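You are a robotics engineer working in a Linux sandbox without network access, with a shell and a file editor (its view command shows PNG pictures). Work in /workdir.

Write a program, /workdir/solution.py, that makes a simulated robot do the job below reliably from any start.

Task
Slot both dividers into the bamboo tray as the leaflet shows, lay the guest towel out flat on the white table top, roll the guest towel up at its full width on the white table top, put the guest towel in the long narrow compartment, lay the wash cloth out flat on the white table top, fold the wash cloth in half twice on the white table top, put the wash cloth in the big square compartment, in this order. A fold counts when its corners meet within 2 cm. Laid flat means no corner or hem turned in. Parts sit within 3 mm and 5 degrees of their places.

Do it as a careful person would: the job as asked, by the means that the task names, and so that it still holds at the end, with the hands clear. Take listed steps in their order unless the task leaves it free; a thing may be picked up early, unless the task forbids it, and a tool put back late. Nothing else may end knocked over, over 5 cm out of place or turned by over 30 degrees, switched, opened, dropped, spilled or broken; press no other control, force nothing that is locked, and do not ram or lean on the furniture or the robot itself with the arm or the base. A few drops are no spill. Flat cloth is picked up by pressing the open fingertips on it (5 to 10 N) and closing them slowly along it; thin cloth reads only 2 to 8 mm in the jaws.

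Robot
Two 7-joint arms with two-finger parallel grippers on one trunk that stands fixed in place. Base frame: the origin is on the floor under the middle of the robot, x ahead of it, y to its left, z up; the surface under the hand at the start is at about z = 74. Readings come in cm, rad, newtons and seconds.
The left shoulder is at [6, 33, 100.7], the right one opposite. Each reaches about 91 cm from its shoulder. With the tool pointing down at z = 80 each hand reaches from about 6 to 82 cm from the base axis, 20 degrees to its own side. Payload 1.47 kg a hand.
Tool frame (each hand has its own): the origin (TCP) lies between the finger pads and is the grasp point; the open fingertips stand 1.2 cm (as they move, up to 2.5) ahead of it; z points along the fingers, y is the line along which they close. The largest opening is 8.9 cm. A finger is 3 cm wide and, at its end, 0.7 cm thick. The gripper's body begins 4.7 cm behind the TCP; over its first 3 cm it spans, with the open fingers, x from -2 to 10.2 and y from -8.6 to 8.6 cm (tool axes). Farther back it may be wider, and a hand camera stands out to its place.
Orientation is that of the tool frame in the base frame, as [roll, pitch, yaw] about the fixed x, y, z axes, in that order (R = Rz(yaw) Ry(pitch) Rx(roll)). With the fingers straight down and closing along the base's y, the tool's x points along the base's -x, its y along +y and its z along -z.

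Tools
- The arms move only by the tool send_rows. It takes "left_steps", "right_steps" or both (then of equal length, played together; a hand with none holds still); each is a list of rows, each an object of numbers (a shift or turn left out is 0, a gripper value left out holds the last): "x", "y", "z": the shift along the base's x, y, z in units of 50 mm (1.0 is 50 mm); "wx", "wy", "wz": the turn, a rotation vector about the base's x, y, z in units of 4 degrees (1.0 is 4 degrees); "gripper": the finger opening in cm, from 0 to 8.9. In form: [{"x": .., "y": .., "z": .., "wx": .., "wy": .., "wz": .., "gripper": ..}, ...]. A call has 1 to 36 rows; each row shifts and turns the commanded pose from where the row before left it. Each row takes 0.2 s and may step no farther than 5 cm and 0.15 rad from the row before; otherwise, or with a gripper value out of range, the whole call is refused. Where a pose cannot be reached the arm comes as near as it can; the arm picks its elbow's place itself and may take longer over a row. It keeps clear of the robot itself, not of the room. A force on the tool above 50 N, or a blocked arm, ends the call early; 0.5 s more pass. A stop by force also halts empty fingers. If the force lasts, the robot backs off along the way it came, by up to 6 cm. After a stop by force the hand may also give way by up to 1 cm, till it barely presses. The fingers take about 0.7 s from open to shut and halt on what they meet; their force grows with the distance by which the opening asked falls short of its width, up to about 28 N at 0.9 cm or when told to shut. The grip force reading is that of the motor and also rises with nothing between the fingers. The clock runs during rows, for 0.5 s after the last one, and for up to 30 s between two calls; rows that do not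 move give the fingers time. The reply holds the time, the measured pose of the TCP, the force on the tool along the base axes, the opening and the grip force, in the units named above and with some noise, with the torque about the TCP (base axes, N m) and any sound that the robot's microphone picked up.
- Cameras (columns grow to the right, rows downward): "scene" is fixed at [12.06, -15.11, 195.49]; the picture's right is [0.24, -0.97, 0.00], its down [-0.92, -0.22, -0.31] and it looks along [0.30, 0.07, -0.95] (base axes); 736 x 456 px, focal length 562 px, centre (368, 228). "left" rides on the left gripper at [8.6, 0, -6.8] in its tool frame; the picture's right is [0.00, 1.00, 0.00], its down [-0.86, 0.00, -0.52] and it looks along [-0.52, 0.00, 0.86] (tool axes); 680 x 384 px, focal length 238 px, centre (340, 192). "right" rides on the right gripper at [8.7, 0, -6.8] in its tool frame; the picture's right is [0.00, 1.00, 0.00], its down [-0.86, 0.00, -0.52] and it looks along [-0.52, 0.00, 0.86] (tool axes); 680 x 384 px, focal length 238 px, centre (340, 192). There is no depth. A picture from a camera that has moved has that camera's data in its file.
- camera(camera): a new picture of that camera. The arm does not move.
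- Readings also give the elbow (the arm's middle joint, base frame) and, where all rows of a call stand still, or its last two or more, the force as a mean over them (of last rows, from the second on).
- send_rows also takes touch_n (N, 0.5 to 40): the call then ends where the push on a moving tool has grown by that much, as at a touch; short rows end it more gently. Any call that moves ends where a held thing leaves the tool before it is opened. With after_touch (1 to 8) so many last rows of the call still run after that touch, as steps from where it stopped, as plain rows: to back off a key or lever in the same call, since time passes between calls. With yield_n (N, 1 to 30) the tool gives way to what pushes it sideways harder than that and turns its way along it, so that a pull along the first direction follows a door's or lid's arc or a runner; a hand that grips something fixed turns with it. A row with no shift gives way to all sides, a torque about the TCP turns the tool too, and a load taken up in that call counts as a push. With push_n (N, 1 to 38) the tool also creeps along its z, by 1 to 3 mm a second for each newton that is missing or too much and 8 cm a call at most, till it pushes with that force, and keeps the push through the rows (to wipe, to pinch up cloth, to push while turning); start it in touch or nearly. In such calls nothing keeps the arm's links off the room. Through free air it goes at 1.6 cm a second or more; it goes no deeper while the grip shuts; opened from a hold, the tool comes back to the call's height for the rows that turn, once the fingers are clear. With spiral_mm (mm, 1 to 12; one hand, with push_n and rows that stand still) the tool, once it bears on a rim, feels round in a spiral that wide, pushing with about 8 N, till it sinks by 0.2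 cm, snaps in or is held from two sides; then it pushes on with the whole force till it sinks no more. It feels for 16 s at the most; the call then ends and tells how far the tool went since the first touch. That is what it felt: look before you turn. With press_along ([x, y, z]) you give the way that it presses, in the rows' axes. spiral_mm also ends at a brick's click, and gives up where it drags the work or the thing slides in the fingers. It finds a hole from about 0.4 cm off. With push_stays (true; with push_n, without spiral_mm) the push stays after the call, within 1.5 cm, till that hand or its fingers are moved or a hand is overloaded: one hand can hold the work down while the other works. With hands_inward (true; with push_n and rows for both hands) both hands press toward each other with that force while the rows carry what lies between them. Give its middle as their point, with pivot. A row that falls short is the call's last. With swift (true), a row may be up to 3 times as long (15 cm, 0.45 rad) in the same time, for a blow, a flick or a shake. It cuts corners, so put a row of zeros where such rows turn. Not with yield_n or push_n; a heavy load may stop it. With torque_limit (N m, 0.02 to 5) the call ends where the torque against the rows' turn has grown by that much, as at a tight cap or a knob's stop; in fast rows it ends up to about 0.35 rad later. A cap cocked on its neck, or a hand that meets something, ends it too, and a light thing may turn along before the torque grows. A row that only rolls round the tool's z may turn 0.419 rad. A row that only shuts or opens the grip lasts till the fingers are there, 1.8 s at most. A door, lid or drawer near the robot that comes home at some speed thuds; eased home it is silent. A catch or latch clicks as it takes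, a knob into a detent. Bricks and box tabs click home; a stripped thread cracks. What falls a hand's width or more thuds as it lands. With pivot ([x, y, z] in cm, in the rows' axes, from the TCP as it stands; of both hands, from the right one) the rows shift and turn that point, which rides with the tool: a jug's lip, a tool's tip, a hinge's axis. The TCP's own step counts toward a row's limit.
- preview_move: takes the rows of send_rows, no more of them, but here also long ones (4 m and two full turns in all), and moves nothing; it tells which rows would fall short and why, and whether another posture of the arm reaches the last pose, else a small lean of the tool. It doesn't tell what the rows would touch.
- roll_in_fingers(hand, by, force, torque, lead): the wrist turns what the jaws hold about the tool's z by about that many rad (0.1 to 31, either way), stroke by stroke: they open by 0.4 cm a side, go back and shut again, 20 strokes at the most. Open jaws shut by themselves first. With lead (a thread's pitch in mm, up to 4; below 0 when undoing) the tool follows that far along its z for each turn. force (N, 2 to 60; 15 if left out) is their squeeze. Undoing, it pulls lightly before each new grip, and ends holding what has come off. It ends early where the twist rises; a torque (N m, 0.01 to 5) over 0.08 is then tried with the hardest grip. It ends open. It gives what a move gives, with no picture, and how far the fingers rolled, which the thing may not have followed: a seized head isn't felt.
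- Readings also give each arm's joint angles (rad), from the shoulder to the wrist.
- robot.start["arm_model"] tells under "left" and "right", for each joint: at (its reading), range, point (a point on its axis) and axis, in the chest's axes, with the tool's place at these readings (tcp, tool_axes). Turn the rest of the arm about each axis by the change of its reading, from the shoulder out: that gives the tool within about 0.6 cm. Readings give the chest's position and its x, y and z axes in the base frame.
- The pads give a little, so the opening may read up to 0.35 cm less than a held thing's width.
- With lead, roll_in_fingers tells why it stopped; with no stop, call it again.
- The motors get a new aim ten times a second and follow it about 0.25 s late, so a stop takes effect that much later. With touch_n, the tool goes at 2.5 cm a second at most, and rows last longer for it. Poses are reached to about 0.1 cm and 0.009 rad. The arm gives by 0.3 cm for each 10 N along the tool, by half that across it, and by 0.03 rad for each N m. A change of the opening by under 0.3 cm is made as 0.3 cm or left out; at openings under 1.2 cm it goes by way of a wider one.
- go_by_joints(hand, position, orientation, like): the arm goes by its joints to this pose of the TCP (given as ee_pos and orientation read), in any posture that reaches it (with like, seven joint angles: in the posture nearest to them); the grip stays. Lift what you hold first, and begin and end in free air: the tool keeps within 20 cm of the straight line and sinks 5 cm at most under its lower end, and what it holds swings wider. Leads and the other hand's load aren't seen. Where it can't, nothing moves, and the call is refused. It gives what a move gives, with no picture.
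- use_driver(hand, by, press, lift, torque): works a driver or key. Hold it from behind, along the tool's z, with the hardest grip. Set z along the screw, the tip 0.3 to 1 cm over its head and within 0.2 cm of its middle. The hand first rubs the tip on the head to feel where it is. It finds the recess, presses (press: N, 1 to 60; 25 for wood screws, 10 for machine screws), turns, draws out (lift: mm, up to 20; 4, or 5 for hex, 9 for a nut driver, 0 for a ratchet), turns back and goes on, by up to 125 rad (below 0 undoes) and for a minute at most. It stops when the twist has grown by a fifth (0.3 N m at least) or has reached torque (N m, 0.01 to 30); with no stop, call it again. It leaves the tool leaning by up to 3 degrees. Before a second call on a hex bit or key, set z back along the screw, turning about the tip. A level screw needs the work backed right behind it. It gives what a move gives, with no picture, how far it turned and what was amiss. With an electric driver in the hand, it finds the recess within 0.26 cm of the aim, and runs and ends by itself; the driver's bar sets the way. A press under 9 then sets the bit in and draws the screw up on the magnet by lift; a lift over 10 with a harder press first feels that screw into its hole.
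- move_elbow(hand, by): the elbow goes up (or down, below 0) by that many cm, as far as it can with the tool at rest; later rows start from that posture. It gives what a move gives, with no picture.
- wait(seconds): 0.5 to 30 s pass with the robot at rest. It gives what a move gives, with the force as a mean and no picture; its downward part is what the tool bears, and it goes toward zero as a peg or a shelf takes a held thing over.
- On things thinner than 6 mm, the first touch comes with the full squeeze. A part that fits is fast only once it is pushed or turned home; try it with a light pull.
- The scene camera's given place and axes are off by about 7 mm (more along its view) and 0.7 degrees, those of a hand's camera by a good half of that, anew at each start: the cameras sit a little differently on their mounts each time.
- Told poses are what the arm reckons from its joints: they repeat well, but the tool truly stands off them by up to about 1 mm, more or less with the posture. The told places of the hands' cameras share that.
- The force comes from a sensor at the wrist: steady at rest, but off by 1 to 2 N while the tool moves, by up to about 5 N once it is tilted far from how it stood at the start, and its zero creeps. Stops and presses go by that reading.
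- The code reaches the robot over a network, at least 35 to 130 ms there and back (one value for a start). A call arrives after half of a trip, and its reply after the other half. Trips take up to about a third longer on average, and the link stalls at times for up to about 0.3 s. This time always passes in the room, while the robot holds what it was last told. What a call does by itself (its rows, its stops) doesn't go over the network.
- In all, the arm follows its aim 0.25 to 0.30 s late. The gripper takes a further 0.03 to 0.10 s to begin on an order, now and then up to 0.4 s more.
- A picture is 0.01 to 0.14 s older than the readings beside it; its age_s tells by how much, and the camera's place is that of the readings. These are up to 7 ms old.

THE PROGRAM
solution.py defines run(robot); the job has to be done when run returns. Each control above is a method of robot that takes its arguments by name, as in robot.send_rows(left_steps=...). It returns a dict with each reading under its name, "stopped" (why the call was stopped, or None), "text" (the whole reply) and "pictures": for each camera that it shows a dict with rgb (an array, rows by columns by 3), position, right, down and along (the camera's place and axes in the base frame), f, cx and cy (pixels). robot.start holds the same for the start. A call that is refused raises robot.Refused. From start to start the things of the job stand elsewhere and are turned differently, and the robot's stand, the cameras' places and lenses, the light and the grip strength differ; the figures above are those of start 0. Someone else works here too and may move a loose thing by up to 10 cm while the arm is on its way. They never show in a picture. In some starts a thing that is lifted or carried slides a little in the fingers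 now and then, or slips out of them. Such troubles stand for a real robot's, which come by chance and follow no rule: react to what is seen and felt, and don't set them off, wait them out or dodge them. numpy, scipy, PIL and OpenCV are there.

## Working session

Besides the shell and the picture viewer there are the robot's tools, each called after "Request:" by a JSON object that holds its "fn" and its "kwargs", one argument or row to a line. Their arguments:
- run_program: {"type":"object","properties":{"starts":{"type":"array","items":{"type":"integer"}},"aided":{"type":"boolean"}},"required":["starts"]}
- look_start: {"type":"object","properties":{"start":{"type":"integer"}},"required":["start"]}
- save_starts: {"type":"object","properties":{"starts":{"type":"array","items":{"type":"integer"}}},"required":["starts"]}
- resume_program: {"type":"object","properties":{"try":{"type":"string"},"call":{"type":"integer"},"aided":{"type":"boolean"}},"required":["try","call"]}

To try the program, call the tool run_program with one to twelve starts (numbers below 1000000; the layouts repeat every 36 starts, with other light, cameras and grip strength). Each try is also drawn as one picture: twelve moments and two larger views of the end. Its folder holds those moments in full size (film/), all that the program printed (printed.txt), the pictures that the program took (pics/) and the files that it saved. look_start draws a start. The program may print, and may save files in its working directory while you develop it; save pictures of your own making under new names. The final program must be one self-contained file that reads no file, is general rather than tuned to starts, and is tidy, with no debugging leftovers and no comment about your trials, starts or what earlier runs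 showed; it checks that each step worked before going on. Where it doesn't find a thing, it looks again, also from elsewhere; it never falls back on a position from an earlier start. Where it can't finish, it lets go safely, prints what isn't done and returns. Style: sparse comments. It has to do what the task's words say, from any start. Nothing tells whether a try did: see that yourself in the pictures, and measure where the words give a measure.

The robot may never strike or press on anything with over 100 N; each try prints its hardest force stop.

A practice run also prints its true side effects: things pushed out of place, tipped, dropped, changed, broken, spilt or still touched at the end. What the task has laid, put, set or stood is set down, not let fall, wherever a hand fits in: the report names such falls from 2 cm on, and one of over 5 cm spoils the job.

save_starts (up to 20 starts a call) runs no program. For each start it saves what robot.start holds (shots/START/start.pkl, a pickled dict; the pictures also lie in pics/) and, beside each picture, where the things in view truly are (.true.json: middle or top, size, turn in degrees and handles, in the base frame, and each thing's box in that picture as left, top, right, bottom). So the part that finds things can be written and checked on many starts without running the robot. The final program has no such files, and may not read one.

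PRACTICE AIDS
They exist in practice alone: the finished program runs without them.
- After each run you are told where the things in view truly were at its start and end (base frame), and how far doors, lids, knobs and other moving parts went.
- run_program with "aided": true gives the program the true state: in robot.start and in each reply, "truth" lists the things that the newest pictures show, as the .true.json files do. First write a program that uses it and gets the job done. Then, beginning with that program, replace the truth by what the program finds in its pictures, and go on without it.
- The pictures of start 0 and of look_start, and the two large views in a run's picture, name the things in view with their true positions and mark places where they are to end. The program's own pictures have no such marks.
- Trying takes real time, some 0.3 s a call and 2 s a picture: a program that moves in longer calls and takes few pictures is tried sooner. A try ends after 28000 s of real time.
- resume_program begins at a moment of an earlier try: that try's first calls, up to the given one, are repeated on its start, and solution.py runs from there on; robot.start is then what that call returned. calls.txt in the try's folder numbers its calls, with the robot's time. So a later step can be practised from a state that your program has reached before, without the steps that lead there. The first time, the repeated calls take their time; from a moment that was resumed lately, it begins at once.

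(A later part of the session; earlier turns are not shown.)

View /workdir/dev/a.png

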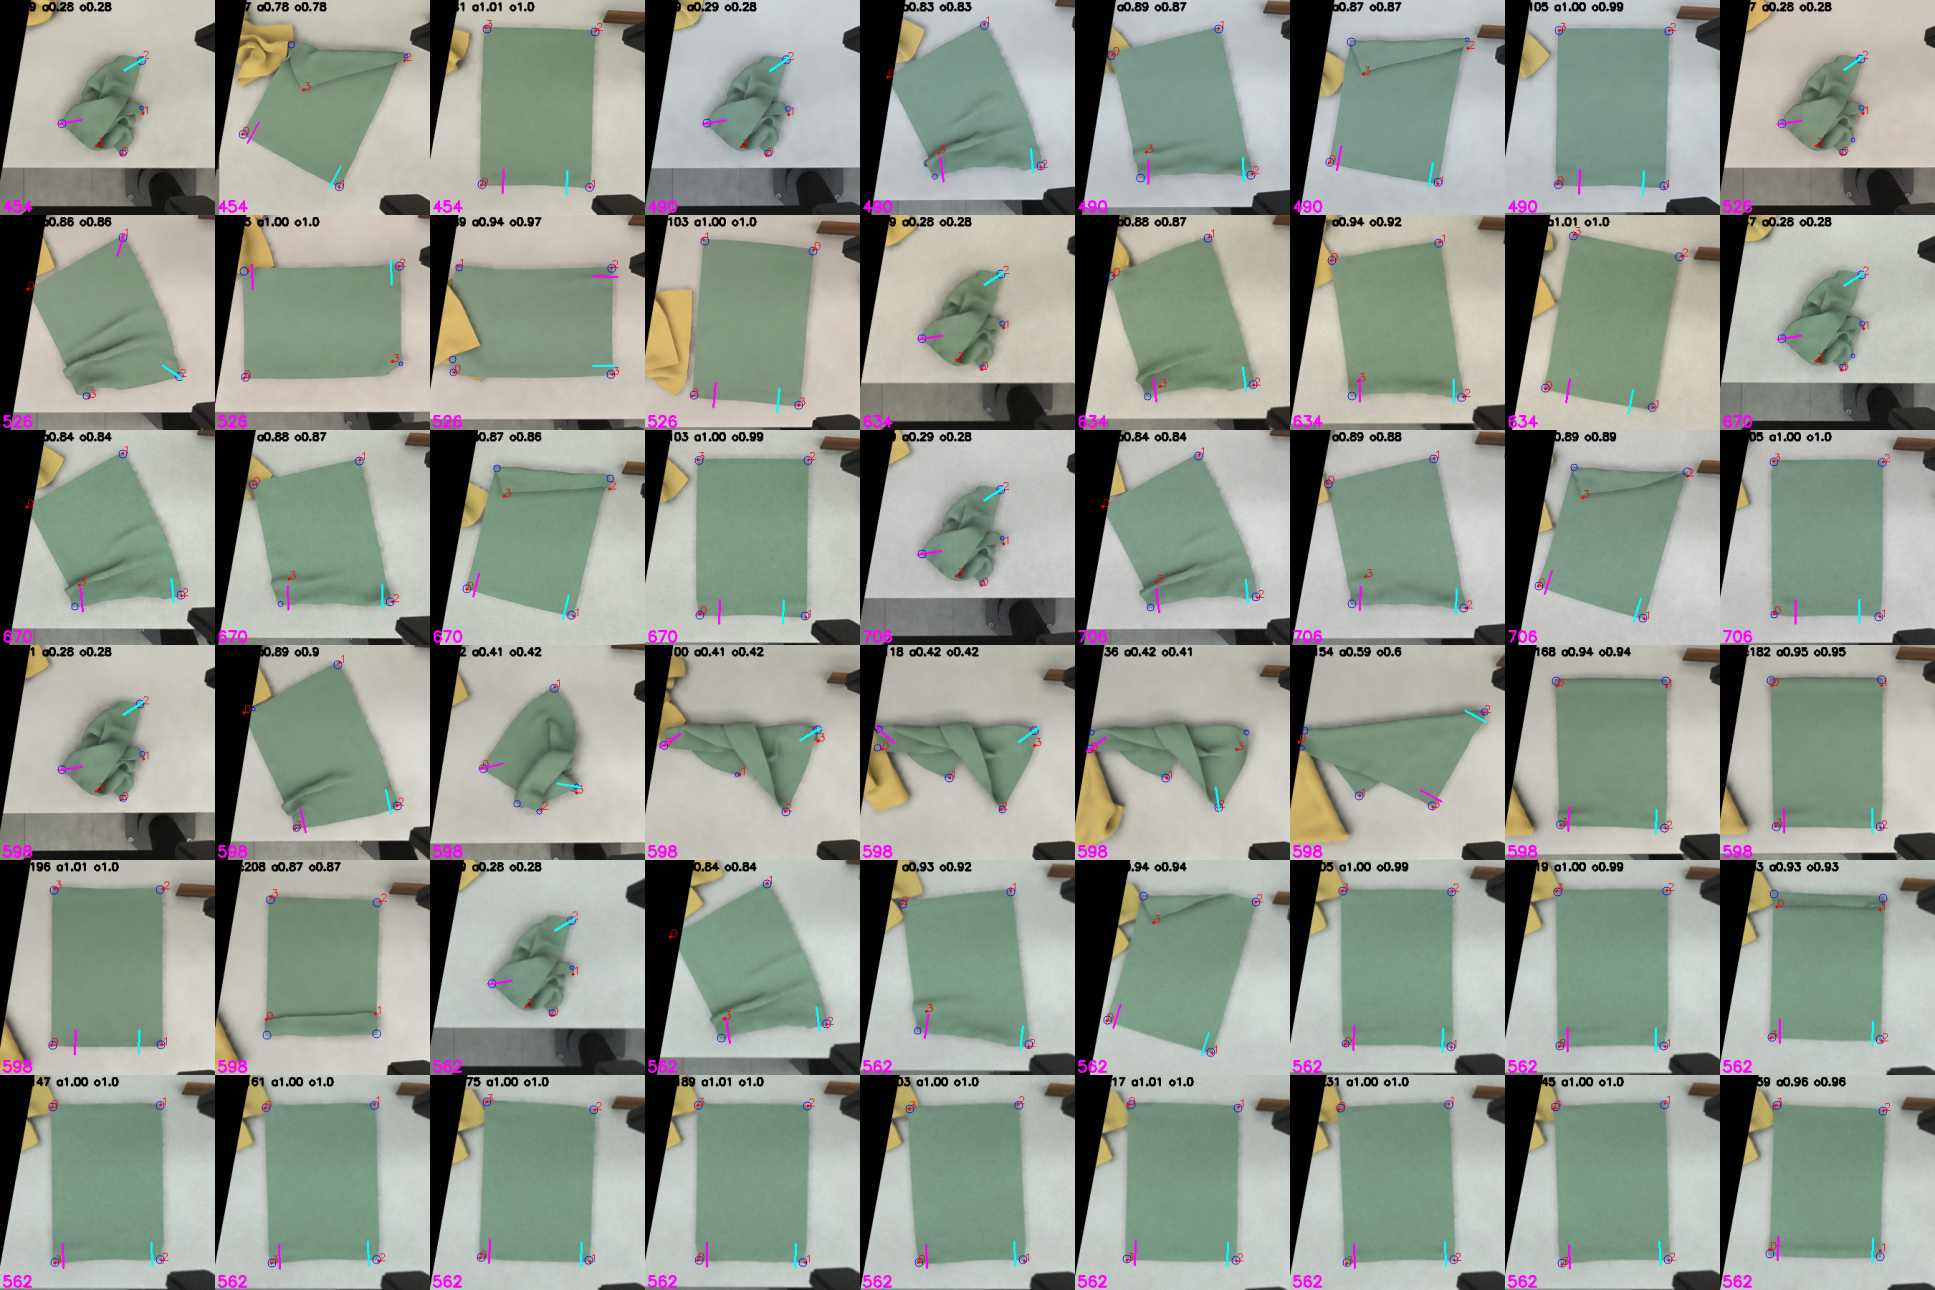

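```bash
cd /workdir; wc -l src/*.py dev/*.py; cat src/core.py
```

```text
   175 src/bench.py
   376 src/cloth.py
   230 src/core.py
   329 src/sight.py
    98 src/towel.py
   322 src/wood.py
   289 dev/cloth_v1.py
    64 dev/clothlog.py
    10 dev/drv_flat.py
    35 dev/drv_wood.py
   162 dev/dv.py
    41 dev/hooks.py
    19 dev/mont.py
    13 dev/rows.py
    16 dev/sheet.py
    20 dev/t_div.py
    32 dev/t_wood.py
    12 dev/tab.py
     8 dev/vs.py
  2251 total
import math

import cv2
import numpy as np
from scipy import ndimage, optimize
from scipy.spatial.transform import Rotation

HANDS = ("left", "right")
UP = np.array([0.0, 0.0, 1.0])
OPEN = 8.9


class Failed(Exception):
    pass


class Slipped(Exception):
    pass


# ---------------------------------------------------------------- geometry

def vec(*v):
    return np.array(v, float)


def unit(v):
    v = np.asarray(v, float)
    return v / max(np.linalg.norm(v), 1e-9)


def norm(v):
    return float(np.linalg.norm(v))


def heading(a):
    return vec(math.cos(a), math.sin(a))


def angle(v):
    return math.atan2(v[1], v[0])


def perp(v):
    return vec(-v[1], v[0])


def wrap(a, period=2 * math.pi):
    return (a + period / 2) % period - period / 2


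def at(xy, z):
    return vec(xy[0], xy[1], z)


def turn(rotvec):
    return Rotation.from_rotvec(rotvec).as_matrix()


def rotvec(R):
    return Rotation.from_matrix(R).as_rotvec()


def down(yaw, lean=None):
    """Fingers down, camera toward `yaw`; `lean` tips the fingers that way by its length in rad."""
    c, s = math.cos(yaw), math.sin(yaw)
    R = np.array([[c, s, 0], [s, -c, 0], [0, 0, -1.0]])
    return R if lean is None else turn(vec(lean[1], -lean[0], 0)) @ R


def split(R):
    """The (yaw, lean) that `down` turns into R."""
    z = R[:, 2]
    lean = unit(z[:2]) * math.acos(np.clip(-z[2], -1, 1))
    return angle((turn(vec(-lean[1], lean[0], 0)) @ R)[:, 0]), lean


def project(pic, pts):
    d = np.asarray(pts, float) - pic["position"]
    depth = np.maximum(d @ pic["along"], 1e-3)
    return np.stack([pic["cx"] + pic["f"] * (d @ pic["right"]) / depth,
                     pic["cy"] + pic["f"] * (d @ pic["down"]) / depth], -1) - 0.5


def rays(pic, px):
    px = np.asarray(px, float) + 0.5
    return (pic["along"] + (px[..., :1] - pic["cx"]) / pic["f"] * pic["right"]
            + (px[..., 1:] - pic["cy"]) / pic["f"] * pic["down"])


def on_plane(pic, px, z):
    d = rays(pic, px)
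    return pic["position"] + d * ((z - pic["position"][2]) / np.minimum(d[..., 2:], -1e-3))


# ---------------------------------------------------------------- arms

def axis_turn(a, q):
    K = np.array([[0, -a[2], a[1]], [a[2], 0, -a[0]], [-a[1], a[0], 0]])
    return np.eye(3) + math.sin(q) * K + (1 - math.cos(q)) * K @ K


class Kinematics:
    def __init__(self, model, chest):
        self.q0 = np.array(model["at"])
        self.low, self.high = np.array(model["range"]).T
        self.points = np.array(model["point"]) + chest
        self.axes = np.array([unit(a) for a in model["axis"]])
        self.tcp = np.array(model["tcp"]) + chest
        self.tool = Rotation.from_matrix(np.array(model["tool_axes"]).T).as_matrix()
        self.shoulder = self.points[0]
        wrist = self.points[5]
        self.arm = norm(self.points[3] - self.shoulder) + norm(wrist - self.points[3])
        offset = self.tcp - wrist
        self.along = float(offset @ self.tool[:, 2])
        self.aside = math.sqrt(max(norm(offset) ** 2 - self.along ** 2, 0))

    def forward(self, q):
        R, t, points, axes = np.eye(3), np.zeros(3), [], []
        for p, a, dq in zip(self.points, self.axes, q - self.q0):
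            points.append(R @ p + t)
            axes.append(R @ a)
            step = axis_turn(a, dq)
            t = t + R @ (p - step @ p)
            R = R @ step
        return R @ self.tcp + t, R @ self.tool, np.array(points), np.array(axes)

    def slack(self, p, R):
        """How much farther the arm could stretch at this pose."""
        v = p - R[:, 2] * self.along - self.shoulder
        axial = float(v @ R[:, 2])
        radial = math.sqrt(max(v @ v - axial ** 2, 0))
        return self.arm - math.hypot(axial, radial - self.aside)


class Rig:
    """Both arms. A pose is [x, y, z, yaw, lean x, lean y, opening]."""

    def __init__(self, robot):
        self.robot = robot
        self.now = robot.start
        chest = np.array(self.now["chest position"])
        self.arms = {h: Kinematics(self.now["arm_model"][h], chest) for h in HANDS}
        self.grip = {h: min(self.now[h + "_grip_width"], OPEN) for h in HANDS}

    def tool(self, hand):
        return (np.array(self.now[hand + "_ee_pos"], float),
                Rotation.from_euler("xyz", self.now[hand + "_orientation"]).as_matrix())

    def bearing(self, hand, p):
        """The yaw at which the last joint stands near its middle."""
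        return angle(np.asarray(p)[:2] - self.arms[hand].shoulder[:2]) + (0.2 if hand == "right" else -0.2)

    def pose(self, hand):
        p, R = self.tool(hand)
        yaw, lean = split(R)
        q7 = self.now[hand + "_joint angles"][6]
        guess = self.bearing(hand, p) + (q7 if hand == "left" else -q7)
        return vec(*p, guess + wrap(yaw - guess), *lean, self.grip[hand])

    def width(self, hand):
        return self.now[hand + "_grip_width"]

    def force(self, hand):
        return np.array(self.now[hand + "_force"], float)

    def take(self, reply):
        self.now = {**self.now, **reply}
        return reply

    def rows(self, paths, speed):
        last = {h: self.pose(h) for h in paths}
        rows = {h: [] for h in paths}
        for k in range(len(next(iter(paths.values())))):
            count = 1
            for h in paths:
                d = paths[h][k] - last[h]
                count = max(count, norm(d[:3]) / min(speed * 0.2, 4.9),
                            (abs(d[3]) + norm(d[4:6])) / min(0.145, 0.03 + speed * 0.012))
            count = math.ceil(count - 1e-6)
            for h in paths:
                a, b = last[h], np.asarray(paths[h][k], float)
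                for i in range(count):
                    u, v = a + (b - a) * i / count, a + (b - a) * (i + 1) / count
                    w = rotvec(down(v[3], v[4:6]) @ down(u[3], u[4:6]).T) / math.radians(4)
                    d = (v - u)[:3] / 5
                    rows[h].append(dict(zip(("x", "y", "z", "wx", "wy", "wz", "gripper"),
                                            map(float, (*d, *w, np.clip(v[6], 0, OPEN))))))
                last[h] = b
        return rows

    def send(self, rows, **options):
        for k in range(0, len(next(iter(rows.values()))), 36):
            reply = self.take(self.robot.send_rows(**{h + "_steps": r[k:k + 36] for h, r in rows.items()}, **options))
            for h, r in rows.items():
                self.grip[h] = r[k:k + 36][-1].get("gripper", self.grip[h])
            if "left the tool" in (reply["stopped"] or ""):
                raise Slipped(reply["stopped"])
            short = [key for key in reply if "out of reach" in key]
            if reply["stopped"] or short:
                return reply["stopped"] or short[0]
        return None

    def move(self, paths, speed=22, **options):
        paths = {h: np.atleast_2d(np.asarray(p, float)) for h, p in paths.items()}
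        return self.send(self.rows(paths, speed), **options)

    def feel(self, hand):
        """Force and torque on the tool at rest."""
        self.send({hand: [{}, {}]})
        return self.force(hand), np.array(self.now[hand + "_wrist_torque"], float)

    def picture(self, camera):
        return self.take(self.robot.camera(camera=camera))["pictures"][camera]


def tip_reach(opening):
    """How far the fingertips stand ahead of the TCP."""
    return float(np.interp(opening, [0, 2, 3, 4.5, 6, 7.5, OPEN], [2.5, 2.55, 2.5, 2.36, 2.1, 1.73, 1.23]))


def pose(p, yaw, lean=(0, 0), grip=OPEN):
    return vec(*p, yaw, *lean, grip)


def moved(P, dx=0.0, dy=0.0, dz=0.0, grip=None):
    Q = P + vec(dx, dy, dz, 0, 0, 0, 0)
    if grip is not None:
        Q[6] = grip
    return Q
```

```bash
cd /workdir; cat src/sight.py
```

```text
from core import *

# ---------------------------------------------------------------- seeing

TABLE = 74.0
TRAY = vec(30.8, 34.2, 4.5)
WALL = 0.6
LONG = vec(32.8, 0.6, 5.0)
SHORT = vec(19.3, 0.6, 5.0)
CROSS = vec(-5.0, 3.8)  # where the dividers meet, in the tray's frame
PLAIN, HIDDEN, BAMBOO, WALNUT, GREEN, YELLOW = range(6)


def remount(pic, mount):
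    """The picture's camera, shifted by mount[:3] and turned by mount[3:] in its own axes."""
    axes = np.array([pic["right"], pic["down"], pic["along"]], float).T
    new = axes @ turn(mount[3:])
    return {**pic, "position": np.array(pic["position"]) + axes @ mount[:3],
            "right": new[:, 0], "down": new[:, 1], "along": new[:, 2]}


def sample(image, px, border=0, nearest=False):
    px = np.asarray(px, np.float32)
    flat = px.reshape(-1, 1, 2) if px.ndim != 3 else px
    out = cv2.remap(image, flat[..., 0], flat[..., 1], cv2.INTER_NEAREST if nearest else cv2.INTER_LINEAR,
                    borderMode=cv2.BORDER_CONSTANT, borderValue=border)
    return out.reshape(px.shape[:-1] + image.shape[2:])


def colours(rgb):
    """Per pixel: log red/green, log green/blue and log brightness."""
    f = np.log(cv2.GaussianBlur(rgb.astype(np.float32), (0, 0), 0.8) + 3)
    return np.stack([f[..., 0] - f[..., 1], f[..., 1] - f[..., 2], f[..., 1]], -1)


class Grid:
    """A patch of the table seen from above: rows along x, columns along y."""

    def __init__(self, low, high, step):
        self.low, self.step = np.asarray(low, float), step
        self.xy = np.stack(np.meshgrid(np.arange(low[0], high[0], step), np.arange(low[1], high[1], step),
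                                       indexing="ij"), -1)

    def points(self, z):
        return np.dstack([self.xy, np.full(self.xy.shape[:2], z)])

    @classmethod
    def around(cls, xy, radius, step):
        return cls(xy[:2] - radius, xy[:2] + radius, step)

    def cell(self, xy):
        return ((np.asarray(xy) - self.low) / self.step)[..., ::-1]

    def disc(self, diameter):
        n = int(diameter / self.step) | 1
        return cv2.getStructuringElement(cv2.MORPH_ELLIPSE, (n, n))

    def opened(self, mask, diameter):
        return cv2.morphologyEx(mask.astype(np.uint8), cv2.MORPH_OPEN, self.disc(diameter)) > 0

    def closed(self, mask, diameter):
        return cv2.morphologyEx(mask.astype(np.uint8), cv2.MORPH_CLOSE, self.disc(diameter)) > 0

    def area(self, mask):
        return float(mask.sum()) * self.step ** 2

    def pieces(self, mask, least):
        labels, count = ndimage.label(mask, np.ones((3, 3)))
        sizes = np.bincount(labels.ravel())[1:] * self.step ** 2
        return [labels == k + 1 for k in np.argsort(-sizes) if sizes[k] >= least]

    def rectangle(self, mask):
        """Middle, length, breadth and heading of the smallest rectangle round the mask."""
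        c, (a, b), degrees = cv2.minAreaRect(self.xy[mask].astype(np.float32))
        return vec(*c), max(a, b), min(a, b), math.radians(degrees + (0 if a >= b else 90))


WHOLE = Grid((15, -100), (115, 85), 0.3)


def white_of(pic):
    spots = project(pic, Grid((45, -60), (90, 45), 1.5).points(TABLE))
    seen = sample(colours(pic["rgb"]), spots).reshape(-1, 3)
    return np.median(seen[seen[:, 2] > 4], 0)[:2]


class View:
    """A picture whose pixels are sorted by material."""

    def __init__(self, pic, white, mount):
        self.raw, self.pic = pic, remount(pic, mount)
        c = colours(pic["rgb"])
        a, b, self.light = c[..., 0] - white[0], c[..., 1] - white[1], c[..., 2]
        self.tint = np.hypot(a, b)
        self.level = np.percentile(self.light[self.tint < 0.1], 80)
        rgb = cv2.GaussianBlur(pic["rgb"].astype(np.float32), (0, 0), 0.6)
        self.warmth = rgb[..., 0] - rgb[..., 2] * np.float32(math.exp(white.sum()))
        self.shade = -rgb[..., 1]
        kind = np.full(a.shape, PLAIN, np.uint8)
        kind[self.light < self.level - 1.0] = HIDDEN
        lit = c[..., 2] + np.maximum(a, 0) > self.level - 1.75
        kind[lit & (self.tint > 0.21) & (a > 0) & (b > 0)] = BAMBOO
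        kind[lit & (a > 0.14) & (b > 0.04) & (b < np.maximum(2 * a - 0.19, 1.05 * a))] = WALNUT
        kind[lit & (b > 0.22) & (a < 0.39 * b)] = YELLOW
        kind[lit & (a < -0.1) & (b > -0.02) & (b < -1.5 * a)] = GREEN
        self.kind = kind

    def kinds(self, pts):
        return sample(self.kind, project(self.pic, pts), HIDDEN, nearest=True)

    def hide(self, box, margin):
        self.kind[silhouette(self.pic, box, margin)] = HIDDEN

    def upright(self, grid, kinds, heights):
        """Where these materials fill all these heights, as far as this view can tell."""
        return np.all([np.isin(self.kinds(grid.points(z)), kinds) for z in heights], 0)

    def ripple(self, middle, along, half=1.1):
        """How much the brightness changes along a short line; None where it is out of sight."""
        line = middle + np.linspace(-half, half, 23)[:, None] * along
        if (self.kinds(line) == HIDDEN).mean() > 0.5:
            return None
        return float(np.abs(np.diff(sample(self.light, project(self.pic, line)))).sum())


class Box:
    SIGNS = np.array([[x, y, z] for x in (-1, 1) for y in (-1, 1) for z in (-1, 1)], float)

    def __init__(self, size, p, R):
        self.size, self.p, self.R = size, np.asarray(p, float), R

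    @classmethod
    def standing(cls, size, xy, yaw, foot=TABLE):
        return cls(size, at(xy, foot + size[2] / 2), turn(UP * yaw))

    @property
    def yaw(self):
        return angle(self.R[:, 0])

    def point(self, local):
        return self.p + np.asarray(local, float) @ self.R.T

    def corners(self):
        return self.point(self.SIGNS * self.size / 2)

    def nudged(self, d):
        """Shifted by d[:3] and turned by d[3:] in its own axes."""
        return Box(self.size, self.point(d[:3]), self.R @ turn(d[3:]))

    def reversed(self):
        return self.nudged(vec(0, 0, 0, 0, 0, math.pi))


def outline(view, box, span, kinds):
    """Points of the box's outline, where the picture has them, their normals, and how many were in sight."""
    local = Box.SIGNS * box.size / 2
    hull = cv2.convexHull(project(view.pic, box.corners()).astype(np.float32), returnPoints=False)[:, 0]
    inner = project(view.pic, box.p)
    points, normals = [], []
    for i, j in zip(hull, np.roll(hull, -1)):
        u, v = project(view.pic, box.point(local[[i, j]]))
        count = int(np.clip(norm(v - u) / 4, 5, 40))
        n = perp(unit(v - u))
        points += [local[i] + (local[j] - local[i]) * t for t in np.linspace(0, 1, count + 4)[2:-2]]
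        normals += [n * np.sign(n @ (u - inner))] * count
    points, normals = np.array(points), np.array(normals)
    px = project(view.pic, box.point(points))
    t = np.arange(-span - 3, span + 3.01, 0.5)
    lines = px[:, None] + t[None, :, None] * normals[:, None]
    kind = sample(view.kind, lines, HIDDEN, nearest=True)
    mine, behind = np.isin(kind, kinds), (kind == PLAIN) | (kind == BAMBOO) & (BAMBOO not in kinds)
    on_wood = (kind[:, -6:] == BAMBOO).all(1, keepdims=True) & (BAMBOO not in kinds)
    behind &= (kind == BAMBOO) == on_wood
    signal = np.where(on_wood, sample(view.shade, lines), sample(view.warmth, lines))
    fall = np.pad(signal[:, :-2] - signal[:, 2:], ((0, 0), (1, 1))).clip(0)
    edge = np.where(mine[:, 2:-10] & behind[:, 11:-1] & behind[:, 12:], fall[:, 6:-6], 0)
    best = (edge * np.exp(-0.5 * (t[6:-6] / span) ** 2)).argmax(1)
    row = np.arange(len(px))
    near = best[:, None] + 6 + np.arange(-4, 5)
    weight = fall[row[:, None], near] ** 2
    offset = (weight * t[near]).sum(1) / np.maximum(weight.sum(1), 1e-6)
    good = edge[row, best] > 3
    in_sight = (kind[:, len(t) // 2 - 2] != HIDDEN).sum()
    return points[good], (px + offset[:, None] * normals)[good], normals[good], in_sight


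def fit(box, views, kinds, freedom, spans=(8, 4, 2), mount=None):
    """Fit a box to its outline. `freedom` is how far it may be off in each of its own six axes.

    With `mount`, the camera's mount is fitted too. Returns the box, the share of the outline that agrees
    and the mount."""
    first, freedom = box, np.asarray(freedom, float)
    spread = np.r_[freedom, np.repeat([0.5, 0.008], 3) * (mount is not None)]
    free, state = spread > 0, np.zeros(12)

    def misses(x, found):
        state[free] = x * spread[free]
        moved_box, out = first.nudged(state[:6]), []
        for view, (points, px, normals, _) in zip(views, found):
            pic = view.pic if mount is None else remount(view.raw, state[6:])
            out.append(((project(pic, moved_box.point(points)) - px) * normals).sum(1))
        return np.concatenate(out)

    if mount is not None:
        state[6:] = mount
    x = state[free] / spread[free]
    for span in spans:
        found = [outline(view, box, span, kinds) for view in views]
        if sum(len(f[0]) for f in found) < 8:
            return box, 0.0, mount
        for _ in range(4):
            error = misses(x, found)
            J = np.stack([misses(x + 1e-3 * e, found) - error for e in np.eye(len(x))], 1) * 1e3
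            weight = 1 / (1 + (error / (0.25 * span)) ** 2)
            x = x - np.linalg.solve(J.T * weight @ J + np.eye(len(x)), J.T * weight @ error + x)
        error = misses(x, found)
        box = first.nudged(state[:6])
        if mount is not None:
            for view in views:
                view.pic = remount(view.raw, state[6:])
    return box, (np.abs(error) < 1).sum() / max(sum(f[3] for f in found), 40), state[6:].copy()


WOOD = (BAMBOO, WALNUT)
SLIDING = vec(3, 3, 0, 0, 0, 0.2)


def table_edges(view):
    """The x of the table's near edge and the y of its left edge."""
    grid = Grid((15, -10), (85, 90), 0.25)
    light = sample(view.light, project(view.pic, grid.points(TABLE)), float(view.level))
    plain = view.kinds(grid.points(TABLE)) == PLAIN
    bright = np.where(plain, light > view.level - 0.33, np.nan)
    x, y = grid.xy[:, 0, 0], grid.xy[0, :, 1]

    def share(patch, axis):
        return np.nansum(patch, axis) / np.maximum(np.isfinite(patch).sum(axis), 1)

    near = x[(share(bright[:, y < 42], 1) < 0.5) & (x < 50)]
    left = y[(share(bright[x > 50], 0) < 0.5) & (y > 35)]
    return (near.max() if len(near) else None), (left.min() if len(left) else None)


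def find_tray(view):
    mask = WHOLE.opened(WHOLE.closed(view.upright(WHOLE, WOOD, (TABLE + 0.5, TABLE + 4.3)), 1.5), 9)
    fits = []
    for piece in WHOLE.pieces(mask, 400):
        middle, _, _, yaw = WHOLE.rectangle(piece)
        for a in (yaw, yaw + math.pi / 2):
            fits.append(fit(Box.standing(TRAY, middle, a), [view], WOOD, vec(3, 3, 0.3, 0.01, 0.01, 0.2), (16, 8, 4))[:2])
    box, share = max(fits, key=lambda f: f[1], default=(None, 0))
    return Box.standing(TRAY, box.p, box.yaw) if share > 0.45 else None


def right_way_tray(tray, views):
    """The tray or the tray turned end for end, whichever has its three slots where they belong."""
    x, y, _ = TRAY / 2 - WALL - 0.45
    slots = [(vec(CROSS[0], y, 2), 0), (vec(CROSS[0], -y, 2), 0), (vec(x, CROSS[1], 2), 1)]
    options = (tray, tray.reversed())
    seen = [[v.ripple(b.point(place), b.R[:, axis]) for b in options] for v in views for place, axis in slots]
    scores = np.mean([pair for pair in seen if None not in pair] or [[0, 0]], 0)
    return options[scores.argmax()] if scores.max() > 2 * scores.min() else None


def silhouette(pic, box, margin=0):
    mask = np.zeros(pic["rgb"].shape[:2], np.uint8)
    corners = Box(box.size + 2 * margin, box.p, box.R).corners()
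    hull = cv2.convexHull(np.clip(project(pic, corners) * 8, -3e4, 3e4).astype(np.int32))
    return cv2.fillConvexPoly(mask, hull, 1, shift=3) > 0


def strips(view, length, grid, allowed):
    """Places and headings of dark wooden strips of about this length, the likeliest first."""
    mask = (view.kinds(grid.points(TABLE + 3)) == WALNUT) & allowed(grid.xy)
    field = cv2.dilate(mask.astype(np.float32), np.ones((2, 2)))
    field += 0.08 * np.minimum(ndimage.distance_transform_edt(mask) * grid.step, 2.5).astype(np.float32)
    t = np.arange(-0.68 * length, 0.68 * length, grid.step)
    weights = np.clip((length / 2 - np.abs(t)) / (0.08 * length), -1, 1)
    half, angles, scores = len(t) // 2 + 1, np.radians(np.arange(0, 180, 2)), []
    for a in angles:
        kernel = np.zeros((2 * half + 1,) * 2, np.float32)
        np.add.at(kernel, tuple(np.round(half + t * heading(a)[:, None] / grid.step).astype(int)), weights)
        scores.append(cv2.filter2D(field, -1, kernel / weights.clip(0).sum(), borderType=cv2.BORDER_CONSTANT))
    best, which, found = np.max(scores, 0), np.argmax(scores, 0), []
    while best.max() > 0.6 and len(found) < 3:
        cell = np.unravel_index(best.argmax(), best.shape)
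        found.append((grid.xy[cell], angles[which[cell]]))
        best[np.linalg.norm(grid.xy - grid.xy[cell], axis=-1) < 8] = 0
    return found


def fit_divider(views, size, middle, yaw):
    """A divider in any attitude, from a strip in the first view and its looks in the others."""
    gains = [np.where(v.kind == WALNUT, 1, np.where(v.kind == HIDDEN, 0, -1)).astype(np.int8) for v in views]
    spot = project(views[0].pic, at(middle, TABLE + 3))
    guesses = []
    for roll in np.radians(np.arange(-75, 91, 15)):
        for pitch in (-0.24, -0.12, 0, 0.12, 0.24):
            R = turn(UP * yaw) @ turn(vec(0, pitch, 0)) @ turn(vec(roll, 0, 0))
            lowest = TABLE + np.abs(R[2]) @ size / 2
            for z in np.arange(lowest, TABLE + 8.5, 0.7):
                box = Box(size, on_plane(views[0].pic, spot, z), R)
                guesses.append((sum(int(g[silhouette(v.pic, box)].sum()) for v, g in zip(views, gains)), box))
    guesses.sort(key=lambda g: -g[0])
    fits = [fit(box, views, (WALNUT,), vec(2, 1, 1, 0.2, 0.1, 0.1), (8, 5, 3, 2))[:2] for _, box in guesses[:6]]
    box, share = max(fits, key=lambda f: f[1])
    if share < 0.35:
        return None
    if box.R[2, 2] > 0.985 and abs(box.R[2, 0]) < 0.035:
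        box = Box(size, box.p, turn(UP * box.yaw))
        box = fit(box, views[:1], (WALNUT,), vec(1, 0.3, 0.05, 0, 0, 0.02), (3, 2))[0]
    return box


def right_way_long(box, views, known=None):
    """The long divider with its ribs on its -y face and toward +x. `known` is where +x pointed last."""
    if known is not None and box.R[:, 0] @ known < 0:
        box = box.reversed()
    standing = abs(box.R[2, 2]) > 0.5
    if standing and known is not None:
        return box
    others = [box.reversed()] if standing else [box.nudged(vec(0, 0, 0, math.pi, 0, 0))]
    if not standing and known is None:
        others += [box.reversed(), others[0].reversed()]
    options = [box] + others
    facing = [max((b.p - v.pic["position"]) @ b.R[:, 1] for v in views) for b in options]
    scores = [np.mean([v.ripple(b.point(vec(CROSS[1], -0.85, 1.2)), b.R[:, 0]) or 0 for v in views])
              * (standing or f > 0) for b, f in zip(options, facing)]
    return options[np.argmax(scores) if max(scores) > 0.6 else np.argmin(facing)]
```

```bash
cd /workdir; cat src/bench.py
```

```text
from sight import *

# ---------------------------------------------------------------- looking and travelling

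EYE = vec(8.65, 0, -6.8)
GAZE = 0.54  # the lean at which a hand's camera looks straight down
REST = {"left": vec(28, 60, 106), "right": vec(28, -62, 106)}


def eye_pose(eye, yaw, tilt=0.0, grip=OPEN):
    """The pose that has the camera at `eye`, looking down and `tilt` toward `yaw`."""
    lean = heading(yaw) * (GAZE + tilt)
    return pose(eye - down(yaw, lean) @ EYE, yaw, lean, grip)


def frame(P):
    return P[:3], down(P[3], P[4:6])


class Bench(Rig):
    """The arms with their cameras, and what is known of the table."""

    def __init__(self, robot):
        super().__init__(robot)
        self.white, self.mount = {}, {h: np.zeros(6) for h in HANDS}
        self.tray = self.near = self.left = self.front = self.lane = None

    def slack(self, hand, P):
        return self.arms[hand].slack(*frame(P))

    def wrist(self, hand, P):
        return P[:3] - frame(P)[1][:, 2] * self.arms[hand].along

    def twist(self, hand, P):
        return abs(P[3] - self.bearing(hand, P))

    def yaw(self, hand, p, a, period=2 * math.pi):
        """The heading `a`, give or take whole periods, that turns the wrist least."""
        middle = self.bearing(hand, p)
        return middle + wrap(a - middle, period)

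    def within_reach(self, hand, P, margin=1.5):
        P = P.copy()
        while self.slack(hand, P) < margin:
            P[:2] += unit(self.arms[hand].shoulder[:2] - P[:2]) * 0.5
        while self.wrist(hand, P)[0] < 15 and norm(self.wrist(hand, P) - self.arms[hand].shoulder) < 26:
            P[0] += 0.5
        return P

    def go(self, paths, speed=24):
        """A move through free air."""
        stop = self.move(paths, speed)
        if stop and "out of reach" not in stop:
            raise Failed("a move was stopped: " + stop)

    def settle(self, paths):
        for _ in range(2):
            if any(norm(self.pose(h)[:3] - P[:3]) + 16 * norm(self.pose(h)[3:6] - P[3:6]) > 0.06
                   for h, P in paths.items()):
                self.go(paths, 8)

    def travel(self, goals, height=90, speed=24):
        """Up to `height` if lower, across, and down to the goals."""
        paths = {}
        for hand, goal in goals.items():
            here = self.pose(hand)
            paths[hand] = [self.within_reach(hand, moved(P, dz=max(height - P[2], 0)), 0.3) for P in (here, goal)] + [goal]
        self.go(paths, speed)

    def unwind(self, hand, P):
        """Go to the high pose P by the joints if the elbow has wandered from above the arm's line."""
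        q = self.now[hand + "_joint angles"]
        side = -1 if hand == "left" else 1
        bearing = angle(P[:2] - self.arms[hand].shoulder[:2])
        if abs(q[2]) < 0.8 and abs(q[0] - side * bearing) < 1.1:
            return
        here = self.pose(hand)
        self.go({hand: self.within_reach(hand, moved(here, dz=max(103 - here[2], 0)))})
        try:
            self.take(self.robot.go_by_joints(
                hand=hand, position=P[:3].tolist(), orientation=Rotation.from_matrix(frame(P)[1]).as_euler("xyz").tolist(),
                like=[side * bearing, 0.0, 0.0, 1.8, 0.0, 1.5, float(side * (bearing - P[3]))]))
        except self.robot.Refused:
            pass

    def rest_pose(self, hand):
        return pose(REST[hand], self.bearing(hand, REST[hand]))

    def rest(self, *hands):
        goals = {h: self.rest_pose(h) for h in hands if norm(self.pose(h)[:3] - REST[h]) > 1}
        if goals:
            self.travel(goals, 96)

    def see(self, hand):
        pic = self.picture(hand)
        if hand not in self.white:
            self.white[hand] = white_of(pic)
        return View(pic, self.white[hand], self.mount[hand])

    def look(self, hand, P, height=92):
        self.travel({hand: self.within_reach(hand, P)}, height)
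        self.send({hand: [{}]})
        return self.see(hand)

    def look_down(self, hand, xy, height=34, yaw=None):
        """A view from nearly straight above `xy`, clear of the fingers."""
        yaw = self.bearing(hand, xy) if yaw is None else yaw
        return self.look(hand, eye_pose(at(xy - heading(yaw) * 0.2 * height, TABLE + height), yaw))

    def overviews(self, hand):
        """Wide views of the table, one after another, for as long as they are wanted."""
        side = 1 if hand == "left" else -1
        for x, y, tilt in ((42, 30, 0.2), (34, 45, 0.2), (55, 10, 0.2), (40, 20, -0.1)):
            P = eye_pose(vec(x, side * y, 125), 0, tilt)
            self.unwind(hand, P)
            yield self.look(hand, P, 104)

    def survey(self):
        self.travel({h: eye_pose(vec(42, y, 125), 0, 0.2) for h, y in zip(HANDS, (30, -30))}, 108)
        for view in self.overviews("left"):
            self.near, self.left = table_edges(view)
            if self.near and self.left:
                break
        else:
            raise Failed("the table's edges were not found")
        self.find_tray()
        self.rest("left")
        self.calibrate()

    def find_tray(self):
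        for view in self.overviews("right"):
            self.tray = find_tray(view)
            if self.tray:
                return view
        raise Failed("the tray was not found")

    def calibrate(self):
        """Find how each camera sits on its hand, and the tray's exact place, from views all round the tray."""
        for _ in range(3):
            middle, bearing = self.tray.p[:2], self.bearing("right", self.tray.p)
            views = [self.look("right", pose(at(middle + heading(bearing + a) * 5.5, z), bearing + a))
                     for a, z in ((-2.1, 106), (-0.3, 93), (2.1, 104))]
            views.append(self.look_down("right", middle, 42))
            tray, share, mount = fit(self.tray, views, WOOD, SLIDING, (16, 8, 4, 2, 2), np.zeros(6))
            tray = right_way_tray(tray, views)
            if tray and share > 0.75:
                self.tray, self.mount["right"] = tray, mount
                return
            self.find_tray()
        raise Failed("the tray could not be measured")

    def track_tray(self, view):
        """Bring the tray's place up to date. False if the view does not show it clearly."""
        tray, share, _ = fit(self.tray, [view], WOOD, SLIDING, (10, 5, 2))
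        if share > 0.55:
            self.tray = tray
        return share > 0.55

    def refind_tray(self):
        """Look for the tray afresh, wherever it has been moved to."""
        old = self.tray
        view = self.find_tray()
        self.tray = self.tray if abs(wrap(self.tray.yaw - old.yaw)) < math.pi / 2 else self.tray.reversed()
        self.track_tray(view)

    def find_lane(self):
        """The free strip of the table that both hands reach best: its near end and its right side."""
        self.rest("right")
        kinds = next(self.overviews("left")).kinds(WHOLE.points(TABLE + 1))
        cloth = ndimage.binary_dilation(WHOLE.opened(kinds >= GREEN, 1.5), WHOLE.disc(4))
        x, y = WHOLE.xy[..., 0], WHOLE.xy[..., 1]
        self.front = max(self.near + 3.5, 37)
        wood = np.isin(kinds, WOOD) & ~cloth & (x > self.near) & (x < self.front + 48) & (y < self.left - 40)
        wood = np.any(WHOLE.pieces(wood, 4) + [wood & False], 0)
        self.lane = np.max((y + np.where(x < self.front + 20, 6.0, 3.5))[wood], initial=-13)
```

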